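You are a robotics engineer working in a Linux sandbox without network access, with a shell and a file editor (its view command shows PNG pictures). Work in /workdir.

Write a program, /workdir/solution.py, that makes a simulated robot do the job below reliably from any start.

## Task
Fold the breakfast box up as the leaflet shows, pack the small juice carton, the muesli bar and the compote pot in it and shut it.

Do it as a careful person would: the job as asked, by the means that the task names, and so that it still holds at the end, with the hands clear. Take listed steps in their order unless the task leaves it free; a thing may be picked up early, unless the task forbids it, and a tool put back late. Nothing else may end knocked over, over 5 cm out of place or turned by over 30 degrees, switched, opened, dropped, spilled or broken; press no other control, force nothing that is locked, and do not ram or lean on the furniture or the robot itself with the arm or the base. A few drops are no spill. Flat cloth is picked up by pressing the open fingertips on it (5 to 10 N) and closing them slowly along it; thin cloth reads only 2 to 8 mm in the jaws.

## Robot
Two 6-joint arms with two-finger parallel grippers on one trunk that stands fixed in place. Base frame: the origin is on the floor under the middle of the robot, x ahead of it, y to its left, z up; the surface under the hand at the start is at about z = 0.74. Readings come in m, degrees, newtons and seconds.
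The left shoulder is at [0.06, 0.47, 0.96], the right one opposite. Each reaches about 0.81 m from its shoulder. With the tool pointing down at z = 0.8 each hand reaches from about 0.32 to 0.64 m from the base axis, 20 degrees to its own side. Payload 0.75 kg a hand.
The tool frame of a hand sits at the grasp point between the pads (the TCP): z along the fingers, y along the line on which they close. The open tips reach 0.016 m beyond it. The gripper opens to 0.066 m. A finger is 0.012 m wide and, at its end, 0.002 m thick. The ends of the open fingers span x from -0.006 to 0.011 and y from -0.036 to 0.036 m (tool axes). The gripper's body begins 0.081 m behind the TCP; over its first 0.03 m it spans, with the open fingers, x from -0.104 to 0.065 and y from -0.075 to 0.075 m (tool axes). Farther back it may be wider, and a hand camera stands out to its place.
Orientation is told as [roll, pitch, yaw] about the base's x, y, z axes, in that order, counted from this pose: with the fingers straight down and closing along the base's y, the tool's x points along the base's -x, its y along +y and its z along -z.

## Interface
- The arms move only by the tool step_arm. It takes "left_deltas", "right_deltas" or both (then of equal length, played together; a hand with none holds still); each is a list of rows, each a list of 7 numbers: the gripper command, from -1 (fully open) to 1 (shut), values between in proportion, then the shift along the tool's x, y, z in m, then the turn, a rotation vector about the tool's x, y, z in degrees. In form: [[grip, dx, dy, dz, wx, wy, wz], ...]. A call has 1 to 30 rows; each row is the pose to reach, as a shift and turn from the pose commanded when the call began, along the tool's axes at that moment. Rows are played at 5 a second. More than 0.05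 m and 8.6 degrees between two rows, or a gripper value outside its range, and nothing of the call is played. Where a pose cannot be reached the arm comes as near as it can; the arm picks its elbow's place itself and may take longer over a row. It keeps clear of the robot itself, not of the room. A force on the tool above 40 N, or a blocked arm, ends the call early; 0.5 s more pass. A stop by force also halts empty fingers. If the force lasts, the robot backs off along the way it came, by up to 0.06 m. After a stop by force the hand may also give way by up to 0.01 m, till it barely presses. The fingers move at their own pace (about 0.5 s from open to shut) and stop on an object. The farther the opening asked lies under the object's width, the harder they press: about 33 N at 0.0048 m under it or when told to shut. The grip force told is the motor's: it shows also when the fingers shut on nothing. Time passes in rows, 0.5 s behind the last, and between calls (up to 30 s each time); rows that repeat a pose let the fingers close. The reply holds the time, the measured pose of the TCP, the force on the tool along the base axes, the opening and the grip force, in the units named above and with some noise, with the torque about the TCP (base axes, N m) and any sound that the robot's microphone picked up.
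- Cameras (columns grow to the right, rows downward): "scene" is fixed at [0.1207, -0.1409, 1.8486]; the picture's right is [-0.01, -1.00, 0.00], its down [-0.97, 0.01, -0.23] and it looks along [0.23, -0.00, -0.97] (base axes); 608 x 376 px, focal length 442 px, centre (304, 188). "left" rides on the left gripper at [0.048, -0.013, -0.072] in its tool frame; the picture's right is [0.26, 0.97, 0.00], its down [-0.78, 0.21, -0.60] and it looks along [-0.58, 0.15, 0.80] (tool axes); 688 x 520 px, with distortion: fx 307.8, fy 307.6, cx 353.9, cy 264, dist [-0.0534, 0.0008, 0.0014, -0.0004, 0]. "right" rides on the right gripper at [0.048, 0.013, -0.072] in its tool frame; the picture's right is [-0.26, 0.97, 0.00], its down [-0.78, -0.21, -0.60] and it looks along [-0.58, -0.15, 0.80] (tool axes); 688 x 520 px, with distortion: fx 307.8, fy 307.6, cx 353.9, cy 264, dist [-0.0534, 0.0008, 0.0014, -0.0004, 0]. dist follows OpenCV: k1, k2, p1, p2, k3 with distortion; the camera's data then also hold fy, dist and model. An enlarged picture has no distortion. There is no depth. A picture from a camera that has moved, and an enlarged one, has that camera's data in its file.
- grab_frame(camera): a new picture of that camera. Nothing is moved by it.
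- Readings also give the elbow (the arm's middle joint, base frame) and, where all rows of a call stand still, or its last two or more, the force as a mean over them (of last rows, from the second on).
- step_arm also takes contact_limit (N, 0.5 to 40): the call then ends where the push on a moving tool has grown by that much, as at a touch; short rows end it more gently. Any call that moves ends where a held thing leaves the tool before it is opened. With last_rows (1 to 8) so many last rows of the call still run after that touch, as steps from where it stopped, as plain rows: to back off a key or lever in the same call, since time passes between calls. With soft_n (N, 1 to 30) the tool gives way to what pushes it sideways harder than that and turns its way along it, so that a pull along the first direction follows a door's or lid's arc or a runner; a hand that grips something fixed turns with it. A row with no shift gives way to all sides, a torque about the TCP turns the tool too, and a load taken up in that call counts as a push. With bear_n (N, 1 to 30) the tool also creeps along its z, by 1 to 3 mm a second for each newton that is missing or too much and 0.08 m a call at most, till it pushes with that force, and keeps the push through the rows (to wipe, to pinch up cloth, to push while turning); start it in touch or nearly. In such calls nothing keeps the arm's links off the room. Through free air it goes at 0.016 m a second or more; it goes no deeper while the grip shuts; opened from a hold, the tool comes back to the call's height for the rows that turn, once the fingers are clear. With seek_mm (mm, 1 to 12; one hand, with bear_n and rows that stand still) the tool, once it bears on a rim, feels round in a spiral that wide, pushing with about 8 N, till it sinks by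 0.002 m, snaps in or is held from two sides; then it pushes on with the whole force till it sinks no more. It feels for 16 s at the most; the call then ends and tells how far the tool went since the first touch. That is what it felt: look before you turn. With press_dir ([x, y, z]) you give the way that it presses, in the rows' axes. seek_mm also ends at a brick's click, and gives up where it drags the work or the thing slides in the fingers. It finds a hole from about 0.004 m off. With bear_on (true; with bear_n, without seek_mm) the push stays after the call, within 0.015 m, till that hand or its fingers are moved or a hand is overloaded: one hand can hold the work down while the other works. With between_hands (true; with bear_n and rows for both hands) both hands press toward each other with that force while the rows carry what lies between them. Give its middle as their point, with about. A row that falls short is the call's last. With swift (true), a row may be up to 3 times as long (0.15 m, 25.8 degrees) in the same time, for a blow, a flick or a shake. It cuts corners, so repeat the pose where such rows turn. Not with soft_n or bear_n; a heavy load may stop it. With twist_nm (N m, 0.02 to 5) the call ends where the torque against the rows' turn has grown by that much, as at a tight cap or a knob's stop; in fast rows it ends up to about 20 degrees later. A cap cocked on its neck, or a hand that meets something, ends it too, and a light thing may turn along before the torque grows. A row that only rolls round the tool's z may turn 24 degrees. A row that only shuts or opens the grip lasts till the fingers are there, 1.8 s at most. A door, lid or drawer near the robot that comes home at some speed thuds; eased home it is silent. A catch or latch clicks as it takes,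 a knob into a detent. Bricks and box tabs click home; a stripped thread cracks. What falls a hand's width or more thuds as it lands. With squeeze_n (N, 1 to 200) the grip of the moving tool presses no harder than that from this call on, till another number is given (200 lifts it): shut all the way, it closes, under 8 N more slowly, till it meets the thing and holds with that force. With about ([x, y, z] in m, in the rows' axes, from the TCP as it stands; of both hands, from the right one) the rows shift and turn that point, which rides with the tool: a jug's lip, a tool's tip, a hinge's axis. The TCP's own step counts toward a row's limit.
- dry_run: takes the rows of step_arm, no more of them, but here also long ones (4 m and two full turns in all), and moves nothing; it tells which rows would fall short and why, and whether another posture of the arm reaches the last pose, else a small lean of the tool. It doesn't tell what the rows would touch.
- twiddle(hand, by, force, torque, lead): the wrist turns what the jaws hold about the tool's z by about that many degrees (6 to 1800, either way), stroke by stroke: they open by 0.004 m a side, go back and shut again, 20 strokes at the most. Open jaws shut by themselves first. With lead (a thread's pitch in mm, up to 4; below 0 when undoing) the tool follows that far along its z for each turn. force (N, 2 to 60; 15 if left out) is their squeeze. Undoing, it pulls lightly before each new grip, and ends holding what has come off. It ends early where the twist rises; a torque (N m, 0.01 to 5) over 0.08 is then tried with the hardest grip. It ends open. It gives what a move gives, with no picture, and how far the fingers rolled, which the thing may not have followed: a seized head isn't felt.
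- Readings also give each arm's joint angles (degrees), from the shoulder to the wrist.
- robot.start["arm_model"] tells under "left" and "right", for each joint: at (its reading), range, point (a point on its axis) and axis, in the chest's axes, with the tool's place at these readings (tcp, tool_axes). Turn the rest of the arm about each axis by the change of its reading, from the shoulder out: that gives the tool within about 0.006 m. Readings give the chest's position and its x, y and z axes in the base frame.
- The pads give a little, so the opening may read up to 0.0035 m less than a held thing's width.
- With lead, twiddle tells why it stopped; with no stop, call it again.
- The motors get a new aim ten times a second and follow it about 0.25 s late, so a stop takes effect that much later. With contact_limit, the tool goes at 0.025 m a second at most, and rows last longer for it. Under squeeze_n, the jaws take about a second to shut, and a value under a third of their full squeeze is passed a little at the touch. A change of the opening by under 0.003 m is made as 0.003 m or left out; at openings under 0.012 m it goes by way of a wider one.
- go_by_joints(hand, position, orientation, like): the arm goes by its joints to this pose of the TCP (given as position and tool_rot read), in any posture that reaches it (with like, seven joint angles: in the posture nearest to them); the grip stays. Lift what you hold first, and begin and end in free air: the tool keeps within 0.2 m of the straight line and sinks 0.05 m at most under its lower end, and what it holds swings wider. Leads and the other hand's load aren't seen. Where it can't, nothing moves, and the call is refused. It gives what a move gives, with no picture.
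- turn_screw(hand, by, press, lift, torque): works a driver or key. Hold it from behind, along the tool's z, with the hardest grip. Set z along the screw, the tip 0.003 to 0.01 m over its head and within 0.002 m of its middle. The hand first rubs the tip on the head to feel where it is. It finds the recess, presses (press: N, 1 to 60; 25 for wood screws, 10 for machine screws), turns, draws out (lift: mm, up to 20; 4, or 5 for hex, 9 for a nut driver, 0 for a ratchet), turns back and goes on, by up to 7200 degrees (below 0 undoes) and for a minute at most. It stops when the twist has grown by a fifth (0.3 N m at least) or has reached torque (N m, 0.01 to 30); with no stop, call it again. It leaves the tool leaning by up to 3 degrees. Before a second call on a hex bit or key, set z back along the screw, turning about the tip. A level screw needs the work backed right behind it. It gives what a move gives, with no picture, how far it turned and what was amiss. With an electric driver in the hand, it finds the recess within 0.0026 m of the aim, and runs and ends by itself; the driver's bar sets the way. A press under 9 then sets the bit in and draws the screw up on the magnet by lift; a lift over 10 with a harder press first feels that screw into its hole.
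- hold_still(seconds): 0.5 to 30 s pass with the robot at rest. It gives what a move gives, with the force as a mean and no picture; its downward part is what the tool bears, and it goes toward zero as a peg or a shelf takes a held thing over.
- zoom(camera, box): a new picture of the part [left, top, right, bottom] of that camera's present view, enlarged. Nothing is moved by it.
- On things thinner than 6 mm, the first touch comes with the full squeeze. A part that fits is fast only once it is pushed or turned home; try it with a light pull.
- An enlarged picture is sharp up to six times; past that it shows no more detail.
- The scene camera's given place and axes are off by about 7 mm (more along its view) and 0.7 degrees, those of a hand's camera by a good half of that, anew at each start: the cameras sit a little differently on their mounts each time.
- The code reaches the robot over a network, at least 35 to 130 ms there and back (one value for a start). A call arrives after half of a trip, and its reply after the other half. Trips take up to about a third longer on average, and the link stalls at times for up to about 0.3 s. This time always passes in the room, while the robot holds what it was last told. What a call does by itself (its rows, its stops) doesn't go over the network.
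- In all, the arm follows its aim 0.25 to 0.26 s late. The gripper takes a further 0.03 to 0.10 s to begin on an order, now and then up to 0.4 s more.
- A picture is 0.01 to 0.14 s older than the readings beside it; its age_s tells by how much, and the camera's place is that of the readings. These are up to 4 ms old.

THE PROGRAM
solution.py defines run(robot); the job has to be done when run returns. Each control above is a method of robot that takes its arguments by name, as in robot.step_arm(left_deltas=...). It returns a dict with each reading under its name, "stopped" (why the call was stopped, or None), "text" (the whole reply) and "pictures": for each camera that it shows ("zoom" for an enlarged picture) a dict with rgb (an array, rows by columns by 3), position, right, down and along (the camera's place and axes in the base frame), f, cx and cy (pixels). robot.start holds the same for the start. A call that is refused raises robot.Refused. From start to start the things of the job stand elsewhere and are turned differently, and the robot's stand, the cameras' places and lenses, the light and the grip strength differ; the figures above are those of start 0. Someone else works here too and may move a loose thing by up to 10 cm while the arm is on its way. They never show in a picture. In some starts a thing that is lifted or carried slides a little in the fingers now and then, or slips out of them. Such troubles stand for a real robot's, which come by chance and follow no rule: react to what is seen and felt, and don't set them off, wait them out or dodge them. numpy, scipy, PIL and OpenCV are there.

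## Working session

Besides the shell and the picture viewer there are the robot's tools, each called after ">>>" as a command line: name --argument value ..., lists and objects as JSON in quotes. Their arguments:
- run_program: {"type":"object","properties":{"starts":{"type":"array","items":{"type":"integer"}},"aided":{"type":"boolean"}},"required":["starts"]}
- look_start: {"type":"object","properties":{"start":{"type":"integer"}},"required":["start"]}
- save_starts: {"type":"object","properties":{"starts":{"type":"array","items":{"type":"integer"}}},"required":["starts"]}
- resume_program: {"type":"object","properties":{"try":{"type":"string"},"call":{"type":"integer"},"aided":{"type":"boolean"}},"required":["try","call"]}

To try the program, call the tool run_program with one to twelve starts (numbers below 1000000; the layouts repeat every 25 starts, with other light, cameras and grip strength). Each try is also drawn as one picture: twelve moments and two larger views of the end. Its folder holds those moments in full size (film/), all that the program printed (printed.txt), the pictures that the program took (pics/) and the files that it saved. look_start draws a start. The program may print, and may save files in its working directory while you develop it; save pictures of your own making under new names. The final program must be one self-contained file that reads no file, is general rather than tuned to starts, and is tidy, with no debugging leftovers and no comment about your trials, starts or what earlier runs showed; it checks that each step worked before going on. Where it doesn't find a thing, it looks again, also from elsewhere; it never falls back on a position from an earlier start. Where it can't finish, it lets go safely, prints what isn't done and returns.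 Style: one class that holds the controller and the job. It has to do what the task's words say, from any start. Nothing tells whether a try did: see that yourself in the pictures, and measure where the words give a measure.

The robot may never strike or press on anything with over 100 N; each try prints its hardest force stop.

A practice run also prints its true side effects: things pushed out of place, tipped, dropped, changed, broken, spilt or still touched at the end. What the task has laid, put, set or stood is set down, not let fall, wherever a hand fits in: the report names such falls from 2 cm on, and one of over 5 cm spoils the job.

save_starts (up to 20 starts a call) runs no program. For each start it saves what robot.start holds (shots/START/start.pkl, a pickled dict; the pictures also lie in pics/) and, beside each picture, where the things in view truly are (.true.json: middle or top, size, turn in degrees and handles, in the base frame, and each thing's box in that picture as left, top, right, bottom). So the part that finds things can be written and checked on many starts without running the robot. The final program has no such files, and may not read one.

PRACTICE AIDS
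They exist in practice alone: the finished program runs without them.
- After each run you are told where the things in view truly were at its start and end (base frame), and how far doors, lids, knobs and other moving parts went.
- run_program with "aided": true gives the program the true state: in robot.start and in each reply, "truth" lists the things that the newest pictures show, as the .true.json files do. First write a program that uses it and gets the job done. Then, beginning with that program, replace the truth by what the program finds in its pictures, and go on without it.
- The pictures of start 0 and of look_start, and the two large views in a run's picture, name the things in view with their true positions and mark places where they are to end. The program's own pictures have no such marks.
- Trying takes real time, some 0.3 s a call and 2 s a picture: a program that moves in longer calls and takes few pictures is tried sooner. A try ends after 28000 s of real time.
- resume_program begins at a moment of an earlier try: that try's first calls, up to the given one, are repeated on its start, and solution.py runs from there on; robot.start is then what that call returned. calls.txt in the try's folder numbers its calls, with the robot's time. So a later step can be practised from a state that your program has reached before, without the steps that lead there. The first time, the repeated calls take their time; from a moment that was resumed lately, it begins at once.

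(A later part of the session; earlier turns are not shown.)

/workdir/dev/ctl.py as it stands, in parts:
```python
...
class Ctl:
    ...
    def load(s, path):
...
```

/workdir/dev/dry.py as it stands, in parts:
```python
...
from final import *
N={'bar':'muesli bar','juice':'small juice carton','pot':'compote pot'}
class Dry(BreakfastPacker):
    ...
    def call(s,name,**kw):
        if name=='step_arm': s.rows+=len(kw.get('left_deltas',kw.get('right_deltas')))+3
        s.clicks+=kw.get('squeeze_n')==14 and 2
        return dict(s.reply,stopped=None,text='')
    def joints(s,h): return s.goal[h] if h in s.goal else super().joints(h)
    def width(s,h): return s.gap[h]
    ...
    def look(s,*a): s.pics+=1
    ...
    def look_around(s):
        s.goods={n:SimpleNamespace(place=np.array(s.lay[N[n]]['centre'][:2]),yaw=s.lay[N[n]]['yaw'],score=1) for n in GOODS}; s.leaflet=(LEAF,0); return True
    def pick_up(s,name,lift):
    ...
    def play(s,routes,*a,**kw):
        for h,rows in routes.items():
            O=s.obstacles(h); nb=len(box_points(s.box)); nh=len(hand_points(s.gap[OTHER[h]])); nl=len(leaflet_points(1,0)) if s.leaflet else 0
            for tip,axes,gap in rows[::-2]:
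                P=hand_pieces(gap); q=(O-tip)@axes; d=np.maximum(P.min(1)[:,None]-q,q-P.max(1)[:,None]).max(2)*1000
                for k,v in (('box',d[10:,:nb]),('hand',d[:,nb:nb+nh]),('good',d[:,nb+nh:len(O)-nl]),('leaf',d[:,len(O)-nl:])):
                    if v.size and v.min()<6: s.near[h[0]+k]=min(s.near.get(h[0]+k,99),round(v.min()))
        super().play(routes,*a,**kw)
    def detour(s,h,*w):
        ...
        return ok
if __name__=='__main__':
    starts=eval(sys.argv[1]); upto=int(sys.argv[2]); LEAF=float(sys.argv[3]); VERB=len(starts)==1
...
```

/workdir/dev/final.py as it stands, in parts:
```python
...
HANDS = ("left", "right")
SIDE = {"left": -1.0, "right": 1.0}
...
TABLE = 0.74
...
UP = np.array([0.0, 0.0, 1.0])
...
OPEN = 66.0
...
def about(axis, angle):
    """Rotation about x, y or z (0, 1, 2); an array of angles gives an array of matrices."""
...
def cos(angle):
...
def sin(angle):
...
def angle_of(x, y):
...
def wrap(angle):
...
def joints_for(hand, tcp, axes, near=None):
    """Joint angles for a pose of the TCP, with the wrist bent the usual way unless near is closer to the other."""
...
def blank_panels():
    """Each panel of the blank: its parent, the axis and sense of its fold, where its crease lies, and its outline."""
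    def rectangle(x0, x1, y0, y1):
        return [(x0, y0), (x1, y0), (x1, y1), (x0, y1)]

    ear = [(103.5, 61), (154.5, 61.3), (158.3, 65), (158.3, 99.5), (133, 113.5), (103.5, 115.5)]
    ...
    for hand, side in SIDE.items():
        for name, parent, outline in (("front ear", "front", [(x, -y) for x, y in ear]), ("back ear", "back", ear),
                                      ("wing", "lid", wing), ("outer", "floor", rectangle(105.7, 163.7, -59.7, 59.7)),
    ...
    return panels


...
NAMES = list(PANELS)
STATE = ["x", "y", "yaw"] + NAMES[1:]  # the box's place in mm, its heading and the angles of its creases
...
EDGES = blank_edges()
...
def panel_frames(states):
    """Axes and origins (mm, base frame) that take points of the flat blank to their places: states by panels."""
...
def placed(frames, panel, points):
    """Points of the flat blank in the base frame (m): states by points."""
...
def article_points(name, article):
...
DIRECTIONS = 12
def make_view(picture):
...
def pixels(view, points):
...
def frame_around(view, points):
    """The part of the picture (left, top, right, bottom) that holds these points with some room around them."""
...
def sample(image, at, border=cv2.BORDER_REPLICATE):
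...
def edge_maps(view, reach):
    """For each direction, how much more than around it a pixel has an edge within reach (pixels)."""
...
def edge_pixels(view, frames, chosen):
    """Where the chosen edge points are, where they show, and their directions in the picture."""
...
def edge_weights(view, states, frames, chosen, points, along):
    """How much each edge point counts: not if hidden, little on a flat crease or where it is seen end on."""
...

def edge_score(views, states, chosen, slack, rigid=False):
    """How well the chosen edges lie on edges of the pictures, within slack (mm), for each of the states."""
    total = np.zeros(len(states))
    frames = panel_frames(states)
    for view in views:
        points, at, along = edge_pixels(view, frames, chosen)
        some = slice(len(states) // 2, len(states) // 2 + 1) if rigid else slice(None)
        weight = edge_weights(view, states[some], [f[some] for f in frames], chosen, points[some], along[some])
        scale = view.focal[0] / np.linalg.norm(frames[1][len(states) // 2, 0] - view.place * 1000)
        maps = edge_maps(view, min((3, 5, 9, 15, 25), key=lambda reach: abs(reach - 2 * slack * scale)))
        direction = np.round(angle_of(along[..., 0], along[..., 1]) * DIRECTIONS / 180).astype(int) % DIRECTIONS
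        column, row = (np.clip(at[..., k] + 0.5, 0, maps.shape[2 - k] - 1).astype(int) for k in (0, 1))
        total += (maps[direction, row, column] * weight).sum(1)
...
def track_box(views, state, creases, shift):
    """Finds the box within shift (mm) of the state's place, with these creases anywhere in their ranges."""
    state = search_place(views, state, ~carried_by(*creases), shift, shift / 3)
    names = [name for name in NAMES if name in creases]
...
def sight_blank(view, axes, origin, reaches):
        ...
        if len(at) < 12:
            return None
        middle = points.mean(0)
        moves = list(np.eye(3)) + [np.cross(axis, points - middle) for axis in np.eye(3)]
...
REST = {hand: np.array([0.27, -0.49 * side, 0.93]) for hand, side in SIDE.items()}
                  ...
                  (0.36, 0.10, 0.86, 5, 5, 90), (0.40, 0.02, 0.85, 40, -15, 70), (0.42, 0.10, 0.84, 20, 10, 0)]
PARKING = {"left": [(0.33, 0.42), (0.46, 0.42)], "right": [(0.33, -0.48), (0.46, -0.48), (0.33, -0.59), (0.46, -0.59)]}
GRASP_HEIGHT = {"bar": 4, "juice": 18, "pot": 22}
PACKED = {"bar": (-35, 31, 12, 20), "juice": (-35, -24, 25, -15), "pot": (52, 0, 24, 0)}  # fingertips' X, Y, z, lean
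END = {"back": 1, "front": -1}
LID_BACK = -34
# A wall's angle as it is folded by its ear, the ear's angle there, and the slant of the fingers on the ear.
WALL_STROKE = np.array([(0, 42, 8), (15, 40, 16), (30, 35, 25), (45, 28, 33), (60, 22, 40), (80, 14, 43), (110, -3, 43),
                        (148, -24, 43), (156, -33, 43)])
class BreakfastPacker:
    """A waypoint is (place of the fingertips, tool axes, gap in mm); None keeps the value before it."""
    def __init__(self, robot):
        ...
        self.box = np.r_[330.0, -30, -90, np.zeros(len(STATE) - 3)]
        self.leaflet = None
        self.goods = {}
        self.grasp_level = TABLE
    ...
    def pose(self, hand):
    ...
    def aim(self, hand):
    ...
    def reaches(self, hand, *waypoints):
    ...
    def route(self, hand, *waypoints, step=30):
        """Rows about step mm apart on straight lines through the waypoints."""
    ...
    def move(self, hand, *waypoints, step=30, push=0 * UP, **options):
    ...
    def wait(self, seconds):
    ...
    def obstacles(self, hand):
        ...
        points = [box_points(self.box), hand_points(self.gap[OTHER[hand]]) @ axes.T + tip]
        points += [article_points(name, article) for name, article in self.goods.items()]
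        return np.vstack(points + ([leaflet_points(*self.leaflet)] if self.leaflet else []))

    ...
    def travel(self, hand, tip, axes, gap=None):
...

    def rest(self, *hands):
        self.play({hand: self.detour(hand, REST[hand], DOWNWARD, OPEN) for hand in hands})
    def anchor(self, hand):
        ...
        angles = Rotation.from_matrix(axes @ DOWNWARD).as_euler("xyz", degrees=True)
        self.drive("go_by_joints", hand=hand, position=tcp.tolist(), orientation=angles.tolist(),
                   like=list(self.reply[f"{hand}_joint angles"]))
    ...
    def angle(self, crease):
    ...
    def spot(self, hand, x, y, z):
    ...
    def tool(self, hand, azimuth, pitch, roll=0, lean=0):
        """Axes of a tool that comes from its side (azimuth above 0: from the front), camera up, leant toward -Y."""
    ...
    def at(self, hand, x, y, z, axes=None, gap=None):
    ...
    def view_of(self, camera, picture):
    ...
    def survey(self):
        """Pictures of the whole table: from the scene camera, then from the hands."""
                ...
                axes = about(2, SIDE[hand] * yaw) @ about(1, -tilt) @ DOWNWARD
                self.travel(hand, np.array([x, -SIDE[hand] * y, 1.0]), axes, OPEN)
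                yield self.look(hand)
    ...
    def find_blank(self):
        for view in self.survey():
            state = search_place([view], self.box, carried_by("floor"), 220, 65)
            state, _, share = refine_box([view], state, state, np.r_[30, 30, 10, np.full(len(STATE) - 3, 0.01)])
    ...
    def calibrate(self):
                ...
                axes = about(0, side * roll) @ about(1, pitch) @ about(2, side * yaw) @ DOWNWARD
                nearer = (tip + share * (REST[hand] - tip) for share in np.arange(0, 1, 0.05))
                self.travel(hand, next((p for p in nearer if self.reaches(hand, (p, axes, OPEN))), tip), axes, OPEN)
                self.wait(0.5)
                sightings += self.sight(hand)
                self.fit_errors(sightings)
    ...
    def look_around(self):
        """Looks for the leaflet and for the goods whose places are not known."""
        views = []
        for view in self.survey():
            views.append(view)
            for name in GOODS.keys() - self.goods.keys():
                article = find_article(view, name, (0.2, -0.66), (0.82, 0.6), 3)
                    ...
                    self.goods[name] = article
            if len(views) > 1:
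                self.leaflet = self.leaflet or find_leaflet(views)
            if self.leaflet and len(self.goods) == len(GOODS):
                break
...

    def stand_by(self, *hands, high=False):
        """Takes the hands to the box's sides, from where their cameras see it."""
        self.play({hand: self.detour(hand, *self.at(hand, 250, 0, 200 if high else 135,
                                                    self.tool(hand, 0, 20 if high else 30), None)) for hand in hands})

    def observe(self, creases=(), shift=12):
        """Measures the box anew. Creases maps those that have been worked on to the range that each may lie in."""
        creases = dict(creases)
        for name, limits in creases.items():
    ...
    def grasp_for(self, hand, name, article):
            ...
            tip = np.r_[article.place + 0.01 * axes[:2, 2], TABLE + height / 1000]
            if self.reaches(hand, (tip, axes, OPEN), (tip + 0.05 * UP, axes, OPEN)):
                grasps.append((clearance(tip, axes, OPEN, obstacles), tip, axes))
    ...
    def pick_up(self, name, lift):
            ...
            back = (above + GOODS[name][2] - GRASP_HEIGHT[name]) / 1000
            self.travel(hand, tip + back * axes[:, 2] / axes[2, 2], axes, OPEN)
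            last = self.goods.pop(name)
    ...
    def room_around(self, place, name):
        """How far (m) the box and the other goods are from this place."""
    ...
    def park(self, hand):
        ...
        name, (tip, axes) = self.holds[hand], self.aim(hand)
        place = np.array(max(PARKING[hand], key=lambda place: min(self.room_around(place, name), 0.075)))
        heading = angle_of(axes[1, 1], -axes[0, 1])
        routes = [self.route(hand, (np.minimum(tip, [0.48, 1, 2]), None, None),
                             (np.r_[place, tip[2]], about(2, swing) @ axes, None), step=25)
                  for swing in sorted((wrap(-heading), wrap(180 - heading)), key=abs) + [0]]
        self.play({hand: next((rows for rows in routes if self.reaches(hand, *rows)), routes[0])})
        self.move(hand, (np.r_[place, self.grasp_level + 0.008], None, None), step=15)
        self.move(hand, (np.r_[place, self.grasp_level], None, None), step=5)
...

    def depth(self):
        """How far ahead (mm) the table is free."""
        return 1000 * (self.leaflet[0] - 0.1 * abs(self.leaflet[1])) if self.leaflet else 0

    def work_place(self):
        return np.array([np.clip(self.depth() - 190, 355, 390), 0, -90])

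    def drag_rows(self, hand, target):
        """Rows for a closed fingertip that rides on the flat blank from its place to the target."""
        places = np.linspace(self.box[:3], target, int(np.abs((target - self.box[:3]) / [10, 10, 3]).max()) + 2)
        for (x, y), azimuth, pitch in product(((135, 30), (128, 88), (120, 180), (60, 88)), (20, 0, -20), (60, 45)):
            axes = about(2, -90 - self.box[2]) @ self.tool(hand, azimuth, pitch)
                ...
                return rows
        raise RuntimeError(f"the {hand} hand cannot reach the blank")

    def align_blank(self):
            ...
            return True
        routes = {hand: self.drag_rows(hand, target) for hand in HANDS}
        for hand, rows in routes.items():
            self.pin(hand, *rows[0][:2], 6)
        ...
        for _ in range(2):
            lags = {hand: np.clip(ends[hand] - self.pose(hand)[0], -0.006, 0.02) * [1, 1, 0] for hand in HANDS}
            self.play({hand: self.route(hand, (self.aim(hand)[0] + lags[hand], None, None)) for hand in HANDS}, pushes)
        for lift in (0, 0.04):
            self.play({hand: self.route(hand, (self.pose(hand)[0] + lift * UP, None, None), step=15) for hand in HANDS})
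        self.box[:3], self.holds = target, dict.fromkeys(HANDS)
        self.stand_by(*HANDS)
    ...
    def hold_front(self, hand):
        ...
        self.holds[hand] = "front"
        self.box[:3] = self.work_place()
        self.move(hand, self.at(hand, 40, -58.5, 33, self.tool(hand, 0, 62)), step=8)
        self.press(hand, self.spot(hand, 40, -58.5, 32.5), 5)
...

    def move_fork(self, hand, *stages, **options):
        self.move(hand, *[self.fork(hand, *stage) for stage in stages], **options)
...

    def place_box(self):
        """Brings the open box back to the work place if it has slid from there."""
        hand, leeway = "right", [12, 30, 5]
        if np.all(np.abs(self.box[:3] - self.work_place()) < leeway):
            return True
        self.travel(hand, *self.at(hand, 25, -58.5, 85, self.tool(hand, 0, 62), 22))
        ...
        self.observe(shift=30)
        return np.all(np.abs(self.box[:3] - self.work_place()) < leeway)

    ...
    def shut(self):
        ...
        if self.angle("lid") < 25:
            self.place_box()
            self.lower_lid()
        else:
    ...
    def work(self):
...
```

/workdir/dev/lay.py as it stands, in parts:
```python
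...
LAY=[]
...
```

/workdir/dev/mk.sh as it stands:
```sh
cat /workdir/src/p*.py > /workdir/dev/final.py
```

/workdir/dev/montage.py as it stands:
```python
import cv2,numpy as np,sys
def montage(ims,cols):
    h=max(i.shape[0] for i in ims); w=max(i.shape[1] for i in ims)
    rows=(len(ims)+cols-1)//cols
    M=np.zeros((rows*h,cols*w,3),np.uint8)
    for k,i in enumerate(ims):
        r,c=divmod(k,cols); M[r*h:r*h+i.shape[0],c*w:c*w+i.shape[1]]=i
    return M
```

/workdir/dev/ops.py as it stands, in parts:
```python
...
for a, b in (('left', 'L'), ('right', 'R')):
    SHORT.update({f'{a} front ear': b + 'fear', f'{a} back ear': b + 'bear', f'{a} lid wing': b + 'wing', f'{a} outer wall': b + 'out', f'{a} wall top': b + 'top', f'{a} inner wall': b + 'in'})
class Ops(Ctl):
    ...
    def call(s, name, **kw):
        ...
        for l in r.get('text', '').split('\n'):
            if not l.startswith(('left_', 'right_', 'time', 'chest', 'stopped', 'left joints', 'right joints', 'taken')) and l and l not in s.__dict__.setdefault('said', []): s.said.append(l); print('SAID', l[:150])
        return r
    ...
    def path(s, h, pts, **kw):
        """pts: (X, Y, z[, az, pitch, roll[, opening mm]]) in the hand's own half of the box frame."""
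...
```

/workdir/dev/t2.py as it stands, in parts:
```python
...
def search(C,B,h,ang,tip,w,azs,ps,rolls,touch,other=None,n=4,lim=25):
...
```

```bash
cd /workdir; cat > dev/sub.py <<'EOF'
import glob,os
def sub(*pairs):
    fs={f:open(f).read() for f in sorted(glob.glob('/workdir/src/p*.py'))}
    for a,b in zip(pairs[::2],pairs[1::2]):
        hit=[f for f in fs if a in fs[f]]
        assert len(hit)==1 and fs[hit[0]].count(a)==1,(a,[(f,fs[f].count(a)) for f in hit])
        fs[hit[0]]=fs[hit[0]].replace(a,b)
    for f,s in fs.items(): open(f,'w').write(s)
    os.system('sh /workdir/dev/mk.sh')
def redo(*texts):
    """Replaces whole functions or methods by name (the first def of each text)."""
    import re
    for t in texts:
        t=t.strip('\n')+'\n'; head=t[:t.index('(')+1]; ind=len(head)-len(head.lstrip())
        s=''.join(open(f).read() for f in sorted(glob.glob('/workdir/src/p*.py')))
        m=re.search(r'^'+re.escape(head)+r'.*\n(?:\n*'+' '*(ind+1)+r'.*\n)*',s,re.M); sub(m.group(0),t)
def drop(*names):
    import re
    for n in names:
        s=open('/workdir/dev/final.py').read(); m=re.search(r'^( *)def '+n+r'\(.*\n(?:\n*\1 .*\n)*\n*',s,re.M); sub(m.group(0),'')
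if __name__=='__main__':
    import sys,re
    s=open('/workdir/dev/final.py').read()
    for n in sys.argv[1:]: print(re.search(r'^( *)def '+n+r'\(.*\n(?:\n*\1 .*\n)*',s,re.M).group(0))
EOF
cd dev; python - <<'EOF'
from sub import *
sub('''    def work_place(self):
        return np.array([np.clip(self.depth() - 190, 355, 390), 0, -90])
''','''    def work_place(self):
        """Where the box is folded; once its walls stand, nearer, so that the lid can lean back."""
        if self.angle("right outer") > 80:
            return np.array([np.clip(self.depth() - 215, 325, 358), -20, -90])
        return np.array([np.clip(self.depth() - 190, 355, 390), 0, -90])
''','''    def place_box(self):
        """Brings the open box back to the work place if it has slid from there."""
        hand, leeway = "right", [12, 30, 5]
        if np.all(np.abs(self.box[:3] - self.work_place()) < leeway):
''','''    def place_box(self, place=None):
        """Takes the open box by its front wall to the work place, or to this one, unless it is there."""
        hand, leeway, place = "right", [8, 12, 5], self.work_place() if place is None else place
        if np.all(np.abs(self.box[:3] - place) < leeway):
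''','''        self.box[:3] = self.work_place()
        self.move(hand, self.at(hand, 5, -58.5, 44, self''','''        self.box[:3] = place
        self.move(hand, self.at(hand, 5, -58.5, 44, self''',
'''        return np.all(np.abs(self.box[:3] - self.work_place()) < leeway)''','''        return np.all(np.abs(self.box[:3] - place) < leeway)''',
'''            self.place_box()
''','''            self.place_box(SHUTTING_PLACE)
''','LID_BACK = -34\n','LID_BACK = -34\nSHUTTING_PLACE = (360, -15, -90)\n')
EOF
cd ..; python dev/dry.py "[14]" 99 0.54 2>&1 | tail -32;  python dev/dry.py "range(25)" 4 0.64 2>&1 | tail -40
```

```text
  calibrate True 54s {}
  look_around True 0s {}
  clear_goods True 63s {'rtravel': (-6, -6, -6), 'rleaf': -10, 'rgood': -3}
  align_blank True 38s {}
  fold_wall back True 65s {'rbox': 3}
  fold_wall front True 83s {'lbox': 3, 'rbox': -2}
  fold_ear left back True 18s {'lbox': -7}
  fold_ear left front True 10s {}
  erect_back left True 13s {}
  fold_side left True 40s {'lbox': 0}
  fold_ear right back True 25s {'rbox': 4}
  fold_ear right front True 10s {}
  erect_back right True 0s {}
  fold_side right True 40s {'rbox': 2}
  bend_tuck True 49s {'lbox': 4}
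  bend_wings True 30s {'rbox': 6, 'lbox': 3}
  place_box True 0s {}
  pack bar True 32s {}
  pack juice True 31s {}
  pack pot True 30s {}
  shut True 59s {'ltravel': (82, -1, -1), 'lleaf': -5, 'lbox': -4, 'rbox': -7}
14 sim 691s pics 127 cpu 11
  find the flat box the right hand would meet the table or the robot
0 sim 44s pics 14 cpu 1;   find the flat box a place is out of the right hand's reach
1 sim 43s pics 14 cpu 1;   find the flat box a place is out of the left hand's reach
2 sim 20s pics 7 cpu 0;   move the goods aside a place is out of the right hand's reach
3 sim 75s pics 21 cpu 1; 4 sim 115s pics 29 cpu 2; 5 sim 129s pics 31 cpu 2;   find the flat box the left hand would meet the table or the robot
6 sim 22s pics 7 cpu 0;   find the flat box the right hand would meet the table or the robot
7 sim 43s pics 14 cpu 1;   find the flat box the left hand would meet the table or the robot
8 sim 23s pics 7 cpu 0;   find the flat box a place is out of the left hand's reach
9 sim 22s pics 7 cpu 0;   find the flat box the left hand would meet the table or the robot
10 sim 19s pics 7 cpu 0;   find the flat box the left hand would meet the table or the robot
11 sim 19s pics 7 cpu 0;   find the flat box a pose is beyond the right arm's joints
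12 sim 45s pics 14 cpu 1;   find the flat box the right hand would meet the table or the robot
13 sim 42s pics 14 cpu 1;   clear_goods True 63s {'rleaf': -8, 'rgood': -1}
14 sim 152s pics 31 cpu 3;   find the flat box the left hand would meet the table or the robot
15 sim 22s pics 7 cpu 1;   find the flat box a pose is beyond the right arm's joints
16 sim 45s pics 14 cpu 1;   find the flat box a place is out of the left hand's reach
17 sim 22s pics 7 cpu 1;   move the goods aside a place is out of the right hand's reach
18 sim 93s pics 23 cpu 2;   find the flat box the left hand would meet the table or the robot
19 sim 20s pics 7 cpu 1;   find the flat box the left hand would meet the table or the robot
20 sim 22s pics 7 cpu 1; 21 sim 132s pics 31 cpu 2;   find the flat box the left hand would meet the table or the robot
22 sim 20s pics 7 cpu 0; 23 sim 127s pics 31 cpu 2;   find the flat box the right hand would meet the table or the robot
24 sim 42s pics 14 cpu 1; 
```

```bash
cd /workdir/dev; python - <<'EOF'
from sub import *
redo('''
    def stand_by(self, *hands, high=False):
        """Takes the hands to the box's sides, from where their cameras see it."""
        middle = np.r_[np.clip(self.box[:2] / 1000, (0.33, -0.15), (0.42, 0.15)), TABLE + (0.2 if high else 0.135)]
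        self.play({hand: self.detour(hand, middle - [0, 0.25 * SIDE[hand], 0],
                                     about(2, -90 - self.box[2]) @ self.tool(hand, 0, 20 if high else 30), None)
                   for hand in hands})
''')
sub('''                nearer = (tip + share * (REST[hand] - tip) for share in np.arange(0, 1, 0.05))
                self.travel(hand, next((p for p in nearer if self.reaches(hand, (p, axes, OPEN))), tip), axes, OPEN)
                self.wait(0.5)
''','''                self.go_to_look(hand, tip, axes)
''','''    def rest(self''','''    def go_to_look(self, hand, tip, axes):
        """Takes the open hand as near to this pose as it reaches, and lets it come to rest."""
        nearer = (tip + share * (REST[hand] - tip) for share in np.arange(0, 1, 0.03))
        self.travel(hand, next((place for place in nearer if self.reaches(hand, (place, axes, OPEN))), tip), axes, OPEN)
        self.wait(0.5)

    def rest(self''','''                self.travel(hand, np.array([x, -SIDE[hand] * y, 1.0]), axes, OPEN)''','''                self.go_to_look(hand, np.array([x, -SIDE[hand] * y, 1.0]), axes)''',
'''            self.travel(hand, tip + back * axes[:, 2] / axes[2, 2], axes, OPEN)''','''            self.go_to_look(hand, tip + back * axes[:, 2] / axes[2, 2], axes)''',
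'''            if self.reaches(hand, (tip, axes, OPEN), (tip + 0.05 * UP, axes, OPEN)):''','''            farther = tip + 0.008 * about(2, radial)[:, 0]
            if self.reaches(hand, (farther, axes, OPEN), (farther + 0.05 * UP, axes, OPEN), (tip, axes, OPEN)):''')
from lay import LAY
for k,L in enumerate(LAY):
    t=L.get('leaflet'); print(k,t and (t['centre'][:2],t['yaw']),L['compote pot']['centre'][:2],end='; ')
EOF
cd ..;  python dev/dry.py "range(25)" 4 0.64 2>&1 | tail -40
```

```text
0 None [0.611, -0.245]; 1 None [0.597, -0.319]; 2 None [0.537, -0.215]; 3 None [0.626, -0.331]; 4 None [0.57, -0.087]; 5 None [0.572, -0.231]; 6 None [0.743, -0.317]; 7 None [0.67, -0.429]; 8 None [0.403, -0.304]; 9 None [0.567, -0.319]; 10 ([0.741, 0.178], -84.0) [0.579, -0.272]; 11 None [0.57, -0.231]; 12 None [0.42, -0.362]; 13 None [0.464, -0.227]; 14 None [0.666, -0.156]; 15 None [0.528, -0.396]; 16 None [0.479, -0.376]; 17 None [0.698, -0.245]; 18 None [0.561, -0.174]; 19 None [0.549, -0.133]; 20 None [0.601, -0.342]; 21 None [0.477, -0.289]; 22 None [0.523, -0.175]; 23 None [0.422, -0.3]; 24 None [0.589, -0.289]; 0 sim 117s pics 29 cpu 2; 1 sim 130s pics 31 cpu 3; 2 sim 142s pics 31 cpu 2; 3 sim 150s pics 31 cpu 2; 4 sim 115s pics 29 cpu 2; 5 sim 129s pics 31 cpu 2;   move the goods aside a pose is beyond the right arm's joints
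6 sim 102s pics 25 cpu 2; 7 sim 133s pics 31 cpu 2; 8 sim 146s pics 31 cpu 2;   lay the flat box straight the left hand cannot reach the blank
9 sim 110s pics 28 cpu 2; 10 sim 132s pics 31 cpu 2; 11 sim 114s pics 29 cpu 2; 12 sim 129s pics 31 cpu 2; 13 sim 141s pics 31 cpu 3;   clear_goods True 63s {'rleaf': -8, 'rgood': -1}
14 sim 153s pics 31 cpu 3; 15 sim 134s pics 31 cpu 2; 16 sim 131s pics 31 cpu 2;   lay the flat box straight the left hand cannot reach the blank
17 sim 114s pics 28 cpu 2; 18 sim 135s pics 31 cpu 2; 19 sim 115s pics 29 cpu 2; 20 sim 137s pics 31 cpu 2; 21 sim 134s pics 31 cpu 2; 22 sim 133s pics 31 cpu 2; 23 sim 127s pics 31 cpu 2; 24 sim 131s pics 31 cpu 2; 
```

```bash
cd /workdir/dev; python - <<'EOF'
from lay import LAY
for k in (6,9,17,14): print(k,[(LAY[k][n]['centre'][:2],LAY[k][n]['yaw']) for n in ('breakfast box','small juice carton','compote pot','muesli bar')])
EOF
cd ..; python dev/dry.py "[6]" 4 0.64 2>&1 | grep -E "line|Error"
```

```text
6 [([0.354, -0.154], -63.0), ([0.335, -0.385], 165.0), ([0.743, -0.317], 107.0), ([0.554, 0.322], -81.0)]
9 [([0.387, -0.212], -123.0), ([0.415, -0.454], 42.0), ([0.567, -0.319], -83.0), ([0.445, 0.283], 50.0)]
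17 [([0.397, -0.203], -127.0), ([0.364, -0.395], 166.0), ([0.698, -0.245], -100.0), ([0.434, 0.274], -38.0)]
14 [([0.292, 0.058], -88.0), ([0.486, -0.257], 114.0), ([0.666, -0.156], 39.0), ([0.459, 0.269], 77.0)]
  File "/workdir/dev/dry.py", line 59, in <module>
  File "/workdir/dev/dry.py", line 51, in attempt
  File "/workdir/dev/final.py", line 1120, in clear_goods
  File "/workdir/dev/final.py", line 1104, in park
  File "/workdir/dev/dry.py", line 45, in play
  File "/workdir/dev/final.py", line 740, in play
  File "/workdir/dev/final.py", line 728, in orders
  File "/workdir/dev/final.py", line 696, in solve
    raise RuntimeError(f"a pose is beyond the {hand} arm's joints")
RuntimeError: a pose is beyond the right arm's joints
```

View /workdir/shots/14/pics/000_scene.png

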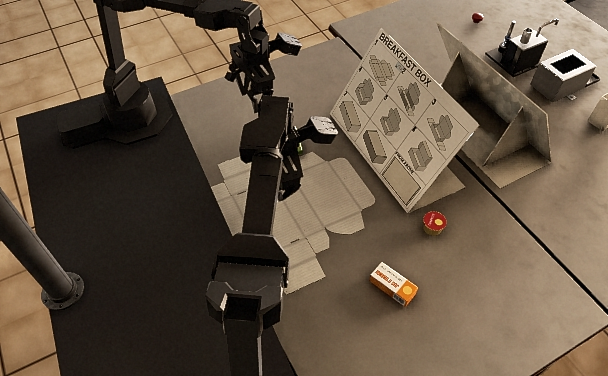

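```bash
cd /workdir/dev; python - <<'EOF'
import pickle
from lay import LAY
from final import *
print(LAY[10]['leaflet'])
ims=[]
for k,corners in ((14,[(329,108),(408,213),(477,131),(381,28)]),(0,[(138,134),(299,122),(292,7),(98,25)])):
    d=pickle.load(open(f'/workdir/shots/{k}/start.pkl','rb')); v=make_view(d['pictures']['scene'])
    def P(x,u,w): return np.stack([w*cos(x[3]),-u,w*sin(x[3])],-1)@about(2,x[2]).T+[x[0],x[1],0.742]
    f=lambda x:(pixels(v,P(x,np.array([-.21,.21,.21,-.21]),np.array([0,0,x[4],x[4]])))-corners).ravel()
    r=least_squares(f,[.6,.1,0,63,.29]); print(r.x.round(3),r.fun.round(1))
    u,w=np.meshgrid(np.arange(-.24,.24,.001),np.arange(.32,-.03,-.001)); ims.append(sample(v.rgb,pixels(v,P(r.x,u,w)))[...,::-1])
cv2.imwrite('a.png',np.hstack(ims))
EOF
```

```text
{'name': 'leaflet', 'centre': [0.741, 0.178, 0.873], 'size': [0.42, 0.193, 0.265], 'yaw': -84.0, 'tilt': 0, 'foot_top_z': [0.74, 1.005], 'box': [19, 265, 414, 560]}
[ 0.641  0.143  1.651 59.422  0.291] [ 2.7  4.9 -1.6 -1.7 -1.4 -4.   0.9  3.6]
[ 0.548  0.078  4.557 57.73   0.303] [ 2.5  0.7 -0.6 -0.7 -1.4  1.4 -0.2 -1.3][ WARN:0@0.488] global loadsave.cpp:1063 imwrite_ Unsupported depth image for selected encoder is fallbacked to CV_8U.
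```

View /workdir/dev/a.png

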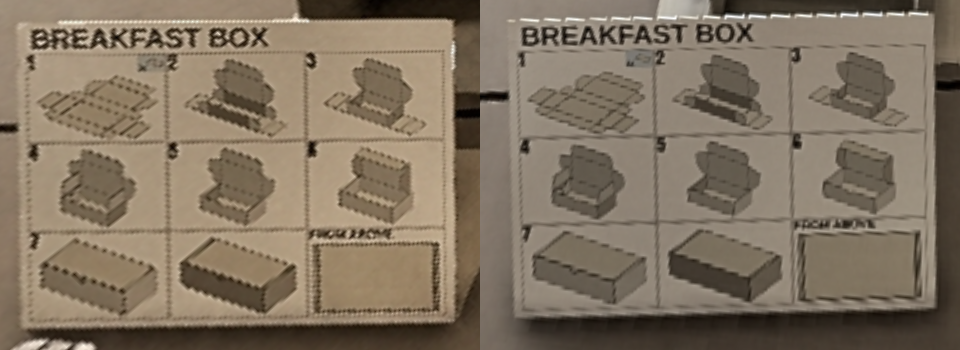

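```bash
cd /workdir/dev; python - <<'EOF'
from sub import *
redo('''
def edge_score(views, states, chosen, slack, rigid=False):
    """How well the chosen edges lie on edges of the pictures, within slack (mm), for each of the states."""
    total, frames = 0, panel_frames(states)
    for view in views:
        points, at, along = edge_pixels(view, frames, chosen)
        some = slice(len(states) // 2, len(states) // 2 + 1) if rigid else slice(None)
        weight = edge_weights(view, states[some], [f[some] for f in frames], chosen, points[some], along[some])
        distance = np.linalg.norm(frames[1][len(states) // 2, 0] - view.place * 1000)
        total = total + (edge_support(view, at, along, slack / distance) * weight).sum(1)
    return total
''','''
def search_place(score, state, shift, swing):
    """The place and heading within shift (mm) and swing of the state's that scores best, from coarse to fine."""
    step, seeds = min(max(shift / 6, 3.0), 14.0), [state]
    while True:
        moves = np.arange(-np.ceil(shift / step), np.ceil(shift / step) + 1) * step
        turns = np.arange(-np.ceil(swing / step * 3), np.ceil(swing / step * 3) + 1) * step / 3
        grid = np.zeros((len(moves) ** 2, len(state)))
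        grid[:, :2] = list(product(moves, moves))
        groups = [seed + grid + np.eye(len(state))[2] * angle for seed in seeds for angle in turns]
        if len(grid) < 200:
            groups = [np.vstack(groups[k:k + len(turns)]) for k in range(0, len(groups), len(turns))]
        scores = np.concatenate([score(group, step) for group in groups])
        states, seeds = np.vstack(groups), []
        if step <= 3:
            return states[scores.argmax()]
        for _ in range(10 if step > 8 else 3):
            seeds.append(states[scores.argmax()])
            scores[(np.abs(states - seeds[-1])[:, :3] * [1, 1, 3]).max(1) < 1.5 * step] = -np.inf
        shift, swing, step = step, step / 3, step / 2


def search_box(views, state, panels, shift, swing):
    chosen = np.flatnonzero(panels[EDGES.panel])
    return search_place(lambda states, step: edge_score(views, states, chosen[::4 if step > 6 else 2], 0.8 * step, True),
                        state, shift, swing)
''','''
def find_leaflet(view):
    """The place (mm) and heading of the leaflet's foot, found by its outline and its grid, or None."""
    shares = np.linspace(0.02, 0.98, 20)
    lines = ([(420 * share - 210, up, 1, 0) for up in (0, 92, 178, 263, 297) for share in shares]
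             + [(across, 263 * share, 0, 1) for across in (-210, -68, 68, 210) for share in shares])
    across, up, rightward, upward = np.transpose(lines)

    def score(places, step):
        at = pixels(view, on_leaflet(places, across, up))
        along = pixels(view, on_leaflet(places, across + rightward, up + upward)) - at
        return edge_support(view, at, along, (step + 2) / 1000 / np.linalg.norm(view.place - [0.7, 0.1, 0.87])).mean(1)

    place = search_place(score, np.array([620.0, 80, -90]), 200, 20)
    return place if score(place[None], 3)[0] > 0.1 else None
''','''
def leaflet_points(place):
    return on_leaflet(place[None], *np.mgrid[-210:211:15, 0:301:15].reshape(2, -1))[0]


def on_leaflet(places, across, up):
    """Points (m) on the face of the leaflet, which leans back: places by points."""
    points = np.c_[across, up * cos(62), up * sin(62)] @ about(2, places[:, 2]).transpose(0, 2, 1)
    return (points + places[:, None] * [1, 1, 0]) / 1000 + TABLE * UP
''','''
    def depth(self):
        """How far ahead (mm) the table is free."""
        return 1000 * min((x for x, y, _ in self.leaflet if abs(y) < 0.12), default=0.55)
''')
sub('''def edge_score(''','''def edge_support(view, at, along, slack):
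    """How far the picture bears out edges at these pixels in these directions, within slack (radians)."""
    maps = edge_maps(view, min((3, 5, 9, 15, 25), key=lambda reach: abs(reach - 2 * slack * view.focal[0])))
    direction = np.round(angle_of(along[..., 0], along[..., 1]) * DIRECTIONS / 180).astype(int) % DIRECTIONS
    column, row = (np.clip(at[..., k] + 0.5, 0, maps.shape[2 - k] - 1).astype(int) for k in (0, 1))
    return maps[direction, row, column]


def edge_score(''','state = search_place(views, state, ~carried','state = search_box(views, state, ~carried','search_place([view], self.box','search_box([view], self.box',
'        self.leaflet = None\n','        self.leaflet = np.zeros((0, 3))\n',
'''        points += [article_points(name, article) for name, article in self.goods.items()]
        return np.vstack(points + ([leaflet_points(*self.leaflet)] if self.leaflet else []))''','''        return np.vstack(points + [article_points(*article) for article in self.goods.items()] + [self.leaflet])''',
'''        views = []
        for view in self.survey():
            views.append(view)
''','''        for view in self.survey():
''','''            if len(views) > 1:
                self.leaflet = self.leaflet or find_leaflet(views)
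            if self.leaflet and len''','''            if not len(self.leaflet) and (place := find_leaflet(view)) is not None:
                self.leaflet = leaflet_points(place)
            if len(self.leaflet) and len''',
'product(((135, 30), (128, 88), (120, 180), (60, 88)), (20, 0, -20), (60, 45))','product(((135, 30), (128, 88), (195, 20), (120, 180)), (20, 0, -20), (60, 45))',
'''        routes = [self.route(hand, (np.minimum(tip, [0.48, 1, 2]), None, None),
                             (np.r_[place, tip[2]], about(2, swing) @ axes, None), step=25)
                  for swing in sorted((wrap(-heading), wrap(180 - heading)), key=abs) + [0]]
        self.play({hand: next((rows for rows in routes if self.reaches(hand, *rows)), routes[0])})
''','''        for place, swing in product(places, sorted((wrap(-heading), wrap(180 - heading)), key=abs) + [0]):
            turned = about(2, swing) @ axes
            rows = self.route(hand, (np.minimum(tip, [0.5, 1, 2]), None, None), (np.r_[place, tip[2]], turned, None))
            if self.reaches(hand, *rows, (np.r_[place, self.grasp_level], turned, OPEN)):
                break
        self.play({hand: rows})
''','''        place = np.array(max(PARKING[hand], key=lambda place: min(self.room_around(place, name), 0.075)))
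''','''        places = sorted(np.array(PARKING[hand]), key=lambda place: -min(self.room_around(place, name), 0.07))
''')
s=open('dry.py').read().replace("s.leaflet=(LEAF,0)","s.leaflet=leaflet_points(np.array([LEAF*1000,140,-90]))").replace("nl=len(leaflet_points(1,0)) if s.leaflet else 0","nl=len(s.leaflet)")
open('dry.py','w').write(s)
EOF
cd ..;  python dev/dry.py "(6,9,14,17)" 4 0.64 2>&1 | tail; cd dev; python - <<'EOF'
import pickle,time,final
from final import *
old=final.search_place
def sp(score,*a):
    p=old(score,*a); print(p.round(),round(score(p[None],3)[0],2),end='; '); return p
final.search_place=sp
for k in range(25):
    d=pickle.load(open(f'/workdir/shots/{k}/start.pkl','rb')); p=BreakfastPacker(SimpleNamespace(start=d,grab_frame=lambda camera:d)); t=time.time(); print(k,end=' '); find_leaflet(p.look('scene'))
print(time.time()-t)
EOF
cat > wrap.py <<'EOF'
"""Dev wrapper: logs, truth checks, saved views, checkpoints."""
import pickle, glob, time, os, traceback, inspect
import final
from final import *
np.set_printoptions(suppress=True, linewidth=200, legacy='1.25')
N={'bar':'muesli bar','juice':'small juice carton','pot':'compote pot'}
def crease(n): return n[14:].replace('lid wing','wing').replace('wall top','ridge').replace(' wall','').replace(' flap','')
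def short(n): return n.replace('left ','L').replace('right ','R').replace('front ear','fe').replace('back ear','be')
def ints(v): return '('+','.join(str(int(round(x))) for x in v)+')'
def text(st): return ints(st[:3])+' '+' '.join(f'{short(n)}{v:.0f}' for n,v in zip(STATE[3:],st[3:]) if abs(v)>2.5)
def packed(v): return dict({k:x for k,x in v.__dict__.items() if k not in('rgb','gray','maps','free')},rgb=cv2.imencode('.png',v.rgb.astype(np.uint8))[1],free=np.packbits(v.free))
def unpacked(d):
    rgb=cv2.imdecode(d['rgb'],1); v=make_view(dict(rgb=rgb,right=[1,0,0],down=[0,1,0],along=[0,0,1],position=[0,0,0],f=1,cx=0,cy=0))
    v.__dict__.update({k:x for k,x in d.items() if k not in('rgb','free')}); v.free=np.unpackbits(d['free'])[:v.gray.size].reshape(v.gray.shape); return v
class Halt(Exception): pass
class Dev(BreakfastPacker):
    lean_on_truth=False; max_tries=3
    def __init__(s,robot,ck=None):
        s.out=open('log.txt','w'); s.calls=0; s.true={}; s.nobs=0; s.moved=0; s.servo=[]; s.film=[]; s.first=0; s.aided='truth' in robot.start
        if ck: s.__dict__.update(pickle.load(open(glob.glob(f'/workdir/runs/{ck}.ck')[0],'rb'))); s.robot=robot; s.aided='truth' in robot.start
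        else: super().__init__(robot)
        if not hasattr(final,'plain'): final.plain=(final.track_box,final.find_article)
        final.track_box=s.track; final.find_article=s.article
    def log(s,*a): print(*a,file=s.out,flush=True)
    def call(s,name,**kw):
        s.calls+=1; r=super().call(name,**kw)
        if name in('step_arm','go_by_joints'): s.moved=s.calls
        for t in r.get('truth',[]): s.true[t['name']]=dict(t,when=s.calls)
        for l in r['text'].split('\n'):
            if l and not l.startswith(('left_','right_','time','chest','left joints','right joints','taken','stops so far')): s.log('!',s.calls,l[:140])
        return r
    def truth(s):
        st=s.box.copy(); t=s.true.get('breakfast box')
        if not t: return st
        st[:3]=t['centre'][0]*1000,t['centre'][1]*1000,t['yaw']
        for n,p in s.true.items():
            if 'now' in p and n.startswith('breakfast box '): st[STATE.index(crease(n))]=p['now']
        return st
    def full_truth(s):
        def stale(): return [n for n in NAMES[1:] if not any(crease(k)==n and t['when']>=s.moved for k,t in s.true.items() if 'now' in t)]
        for _ in range(2):
            if not stale(): break
            k=NAMES.index(stale()[0]); P=placed(panel_frames(s.truth()),EDGES.panel[EDGES.panel==k],EDGES.place[EDGES.panel==k])[0]
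            s.call('zoom',camera='scene',box=frame_around(s.view_of('scene',s.scene),P))
        return s.truth()
    def track(s,views,state,*a,**kw):
        t=time.process_time(); r=final.plain[0](views,state,*a,**kw); t=time.process_time()-t; T=s.full_truth() if s.aided else None; s.nobs+=1
        pickle.dump(dict(views=[packed(v) for v in views],state=state,args=a,kw=kw,truth=T,result=r,step=s.step),open(f'obs{s.nobs:03}.pk','wb'))
        if T is None: s.log('O',s.nobs,text(r[0]),f'share {r[2]:.2f}'); return r
        e=r[0]-T; bad=[f'{short(n)}{v:+.0f}' for n,v,l in zip(STATE,e,[3,3,2]+[25 if 'ridge' in n or 'inner' in n else 6 for n in STATE[3:]]) if abs(v)>l]
        s.log('O',s.nobs,text(T),f'share {r[2]:.2f} err',ints(e[:3]),*(['BAD']+bad if bad else []))
        if s.lean_on_truth: return (np.r_[r[0][:3] if np.abs(e[:3]).max()<2.5 else T[:3],T[3:]],r[1]*0,1)
        return r
    def article(s,view,name,*a):
        r=final.plain[1](view,name,*a); T=s.true.get(N[name]); s.nobs+=1
        pickle.dump(dict(view=packed(view),name=name,args=a,truth=T,result=r),open(f'art{s.nobs:03}.pk','wb'))
        s.log('A',s.nobs,view.camera,name,f'{r.score:.2f}',ints(r.place*1000),T and ('err',ints((r.place-T['centre'][:2])*1000),round((r.yaw-T['yaw']+90)%180-90) if name!='pot' else '',T['foot_top_z'][0],T['tilt'])); return r
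    def fit_errors(s,sightings):
        super().fit_errors(sightings); s.log('c',len(sightings),sightings and (sightings[-1][0].camera,sightings[-1][1].hits,round(sightings[-1][1].share,2)),s.box[:3].round(1))
    def drive(s,name,**kw):
        try: super().drive(name,**kw)
        except RuntimeError: s.note(HANDS,'STOP'); raise
    def note(s,hands,tag=''):
        B=about(2,s.box[2]); C=s.spot('right',0,0,0); T=s.truth(); ch=np.abs(T-getattr(s,'lastT',T*0))>1.5; s.lastT=np.where(ch,T,getattr(s,'lastT',T))
        fr=inspect.currentframe()
        while fr.f_back and (not fr.f_code.co_filename.endswith('final.py') or fr.f_code.co_name in('play','drive','move','shift','press','move_fork','travel','grip')): fr=fr.f_back
        s.log('.',s.calls,f'{fr.f_code.co_name}:{fr.f_lineno-fr.f_code.co_firstlineno}'+tag,*[f"{h[0].upper()}{ints((s.pose(h)[0]-C)@B*1000)}e{ints((s.pose(h)[0]-s.aim(h)[0])@B*1000)}F{ints(np.array(s.reply[h+'_wrist_force'])@B)}w{s.width(h):.0f}/{s.reply[h+'_grasp_force']:.0f}" for h in hands],
              *([f'{short(n)}{v:.0f}' for n,v,c in zip(STATE,T,ch) if c] if s.aided else []))
        s.film.append((s.calls,T,{h:s.pose(h)+(s.width(h),) for h in HANDS},{n:s.true.get(N[n]) for n in N}))
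    def play(s,routes,pushes=None,*a,**kw):
        super().play(routes,pushes,*a,**kw); s.note(routes)
        for h in routes: s.servo.append((h,inspect.currentframe().f_back.f_code.co_name,s.goal[h],s.trend[h],s.trim[h].copy(),s.joints(h)))
    def grip(s,h,*a,**kw): super().grip(h,*a,**kw); s.note([h],'grip')
    def steps(s): return list(super().steps())[s.first:s.until]
    def attempt(s,step,*a):
        k=s.first; s.step=f'{step.__name__} {" ".join(map(str,a))}'
        d={k:v for k,v in s.__dict__.items() if k not in('robot','out','servo','film','lean_on_truth','max_tries')}; d['reply']={k:v for k,v in s.reply.items() if k!='pictures'}; pickle.dump(d,open(f'{k}.ck','wb'))
        def logged(*a):
            if s.tries>=s.max_tries: raise Halt()
            s.log(f'#{k}',s.step,'try',s.tries,'call',s.calls,'t',round(s.reply['time']))
            try: return step(*a)
            except Exception as e: s.log('X',type(e).__name__,str(e)[:100],[f'{f.name}:{f.lineno}' for f in traceback.extract_tb(e.__traceback__) if f.filename.endswith('final.py')][:3]); raise
        try: return super().attempt(logged,*a)
        finally: s.first+=1; pickle.dump((s.servo,s.film),open('film.pk','wb'))
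def runner(until=99,resume=None,cls=Dev,**options):
    def run(robot):
        start=os.path.basename(os.getcwd()).split('start')[-1]; ck=resume.get(int(start.split('_')[0])) if isinstance(resume,dict) else resume
        t=time.time(); s=cls(robot,ck); s.until=until; s.__dict__.update(options)
        try:
            if until<99:
                if all(s.attempt(*st[1:]) for st in s.steps()): s.attempt(lambda:True)
            else: s.work()
        except Halt: pass
        s.log('END',s.first,s.step,text(s.truth()),f"t {s.reply['time']:.0f} real {time.time()-t:.0f}"); print('END',s.step)
    return run
EOF
cat > ../solution.py <<'EOF'
import sys; sys.path.insert(0,'/workdir/dev')
import wrap
run = wrap.runner(until=5, lean_on_truth=True)
EOF
```

```text
  move the goods aside a pose is beyond the right arm's joints
6 sim 102s pics 25 cpu 2; 9 sim 134s pics 31 cpu 2; 14 sim 147s pics 31 cpu 2;   lay the flat box straight the left hand cannot reach the blank
17 sim 110s pics 28 cpu 2; 0 [568.  75. -84.] 0.47; 1 [585.   3. -80.] 0.31; 2 [644.  98. -85.] 0.5; 3 [704.   6. -96.] 0.55; 4 [706. 213. -79.] 0.49; 5 [608.  96. -91.] 0.47; 6 [634. -27. -88.] 0.46; 7 [669.  52. -85.] 0.35; 8 [569.  48. -86.] 0.36; 9 [686. -97. -85.] 0.45; 10 [658. 187. -84.] 0.43; 11 [660. 101. -87.] 0.51; 12 [624. -55. -91.] 0.3; 13 [624. 222. -93.] 0.55; 14 [648. 143. -86.] 0.48; 15 [639.  -4. -88.] 0.54; 16 [615.  -2. -98.] 0.52; 17 [624.  34. -84.] 0.38; 18 [686. 115. -86.] 0.41; 19 [636. 112. -88.] 0.44; 20 [706.  -4. -89.] 0.4; 21 [690. -69. -96.] 0.45; 22 [667.  73. -90.] 0.51; 23 [616. -36. -91.] 0.32; 24 [641.  43. -89.] 0.55; 0.4315521717071533
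```

```bash
cd /workdir/dev; python - <<'EOF'
from sub import *
sub('> 0.1 else None','> 0.22 else None','''PARKING = {"left": [(0.33, 0.42), (0.46, 0.42)], "right": [(0.33, -0.48), (0.46, -0.48), (0.33, -0.59), (0.46, -0.59)]}''',
'''PARKING = {"left": [(0.33, 0.42), (0.46, 0.42)],
           "right": [(0.33, -0.48), (0.46, -0.48), (0.33, -0.59), (0.46, -0.59), (0.57, -0.48), (0.56, -0.59)]}''',
'''            rows = self.route(hand, (np.minimum(tip, [0.5, 1, 2]), None, None), (np.r_[place, tip[2]], turned, None))''',
'''            drawn_in = np.minimum(tip, [max(place[0], 0.5), 1, 2])
            rows = self.route(hand, (drawn_in, None, None), (np.r_[place, tip[2]], turned, None))''')
import pickle
from final import *
p=BreakfastPacker(SimpleNamespace(start=pickle.load(open('/workdir/shots/0/start.pkl','rb')))); p.box[:3]=397,-203,-127
for az in (20,0):
    print(joints_for('left',p.spot('left',195,20,6),about(2,37)@p.tool('left',az,45)).round())
EOF
cd ..; python dev/dry.py "(6,17)" 4 0.64 2>&1 | tail
```

```text
[ 43.  70.  42.  38.  31. 126.]
6 sim 136s pics 31 cpu 2;   lay the flat box straight the left hand cannot reach the blank
17 sim 110s pics 28 cpu 2; Traceback (most recent call last):
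  File "<stdin>", line 12, in <module>
  File "/workdir/dev/final.py", line 103, in joints_for
    raise RuntimeError(f"a place is out of the {hand} hand's reach")
RuntimeError: a place is out of the left hand's reach
```

```bash
cd /workdir/dev; python - <<'EOF'
from sub import *
sub('''    def drag_rows(self, hand, target):
        """Rows for a closed fingertip that rides on the flat blank from its place to the target."""''','''    def drag_rows(self, hand, target, points):
        """Rows for a closed fingertip that rides on one of these points of the flat blank to the target, or None."""''',
'product(((135, 30), (128, 88), (195, 20), (120, 180)), (20, 0, -20), (60, 45))','product(points, (20, 0, -20, 35), (60, 50, 40))',
'''        raise RuntimeError(f"the {hand} hand cannot reach the blank")
''','''        return None
''','''        routes = {hand: self.drag_rows(hand, target) for hand in HANDS}
''','''        routes = {hand: self.drag_rows(hand, target, ((135, 30), (128, 88), (200, 10), (120, 180))) for hand in HANDS}
        if not all(routes.values()):
            hand = "left" if self.box[1] > 0 else "right"
            routes = {hand: self.drag_rows(hand, np.r_[330, 0, self.box[2]], ((0, 70),))}
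            if not routes[hand]:
                raise RuntimeError("the flat box is out of reach")
''','''[1, 1, 0] for hand in HANDS}
            self.play({hand: self.route(hand, (self.aim(hand)[0] + lags[hand], None, None)) for hand in HANDS}, pushes)''','''[1, 1, 0] for hand in ends}
            self.play({hand: self.route(hand, (self.aim(hand)[0] + lags[hand], None, None)) for hand in ends}, pushes)''',
'''step=15) for hand in HANDS})
        self.box[:3], self.holds = target, dict.fromkeys(HANDS)''','''step=15) for hand in ends})
        self.box[:3], self.holds = target if len(ends) > 1 else (330, 0, self.box[2]), dict.fromkeys(HANDS)''')
EOF
cd ..; python dev/dry.py "(17,9)" 4 0.64 2>&1 | tail
```

```text
  align_blank True 24s {'rgood': 4}
17 sim 134s pics 31 cpu 3; 9 sim 134s pics 31 cpu 3; 
```

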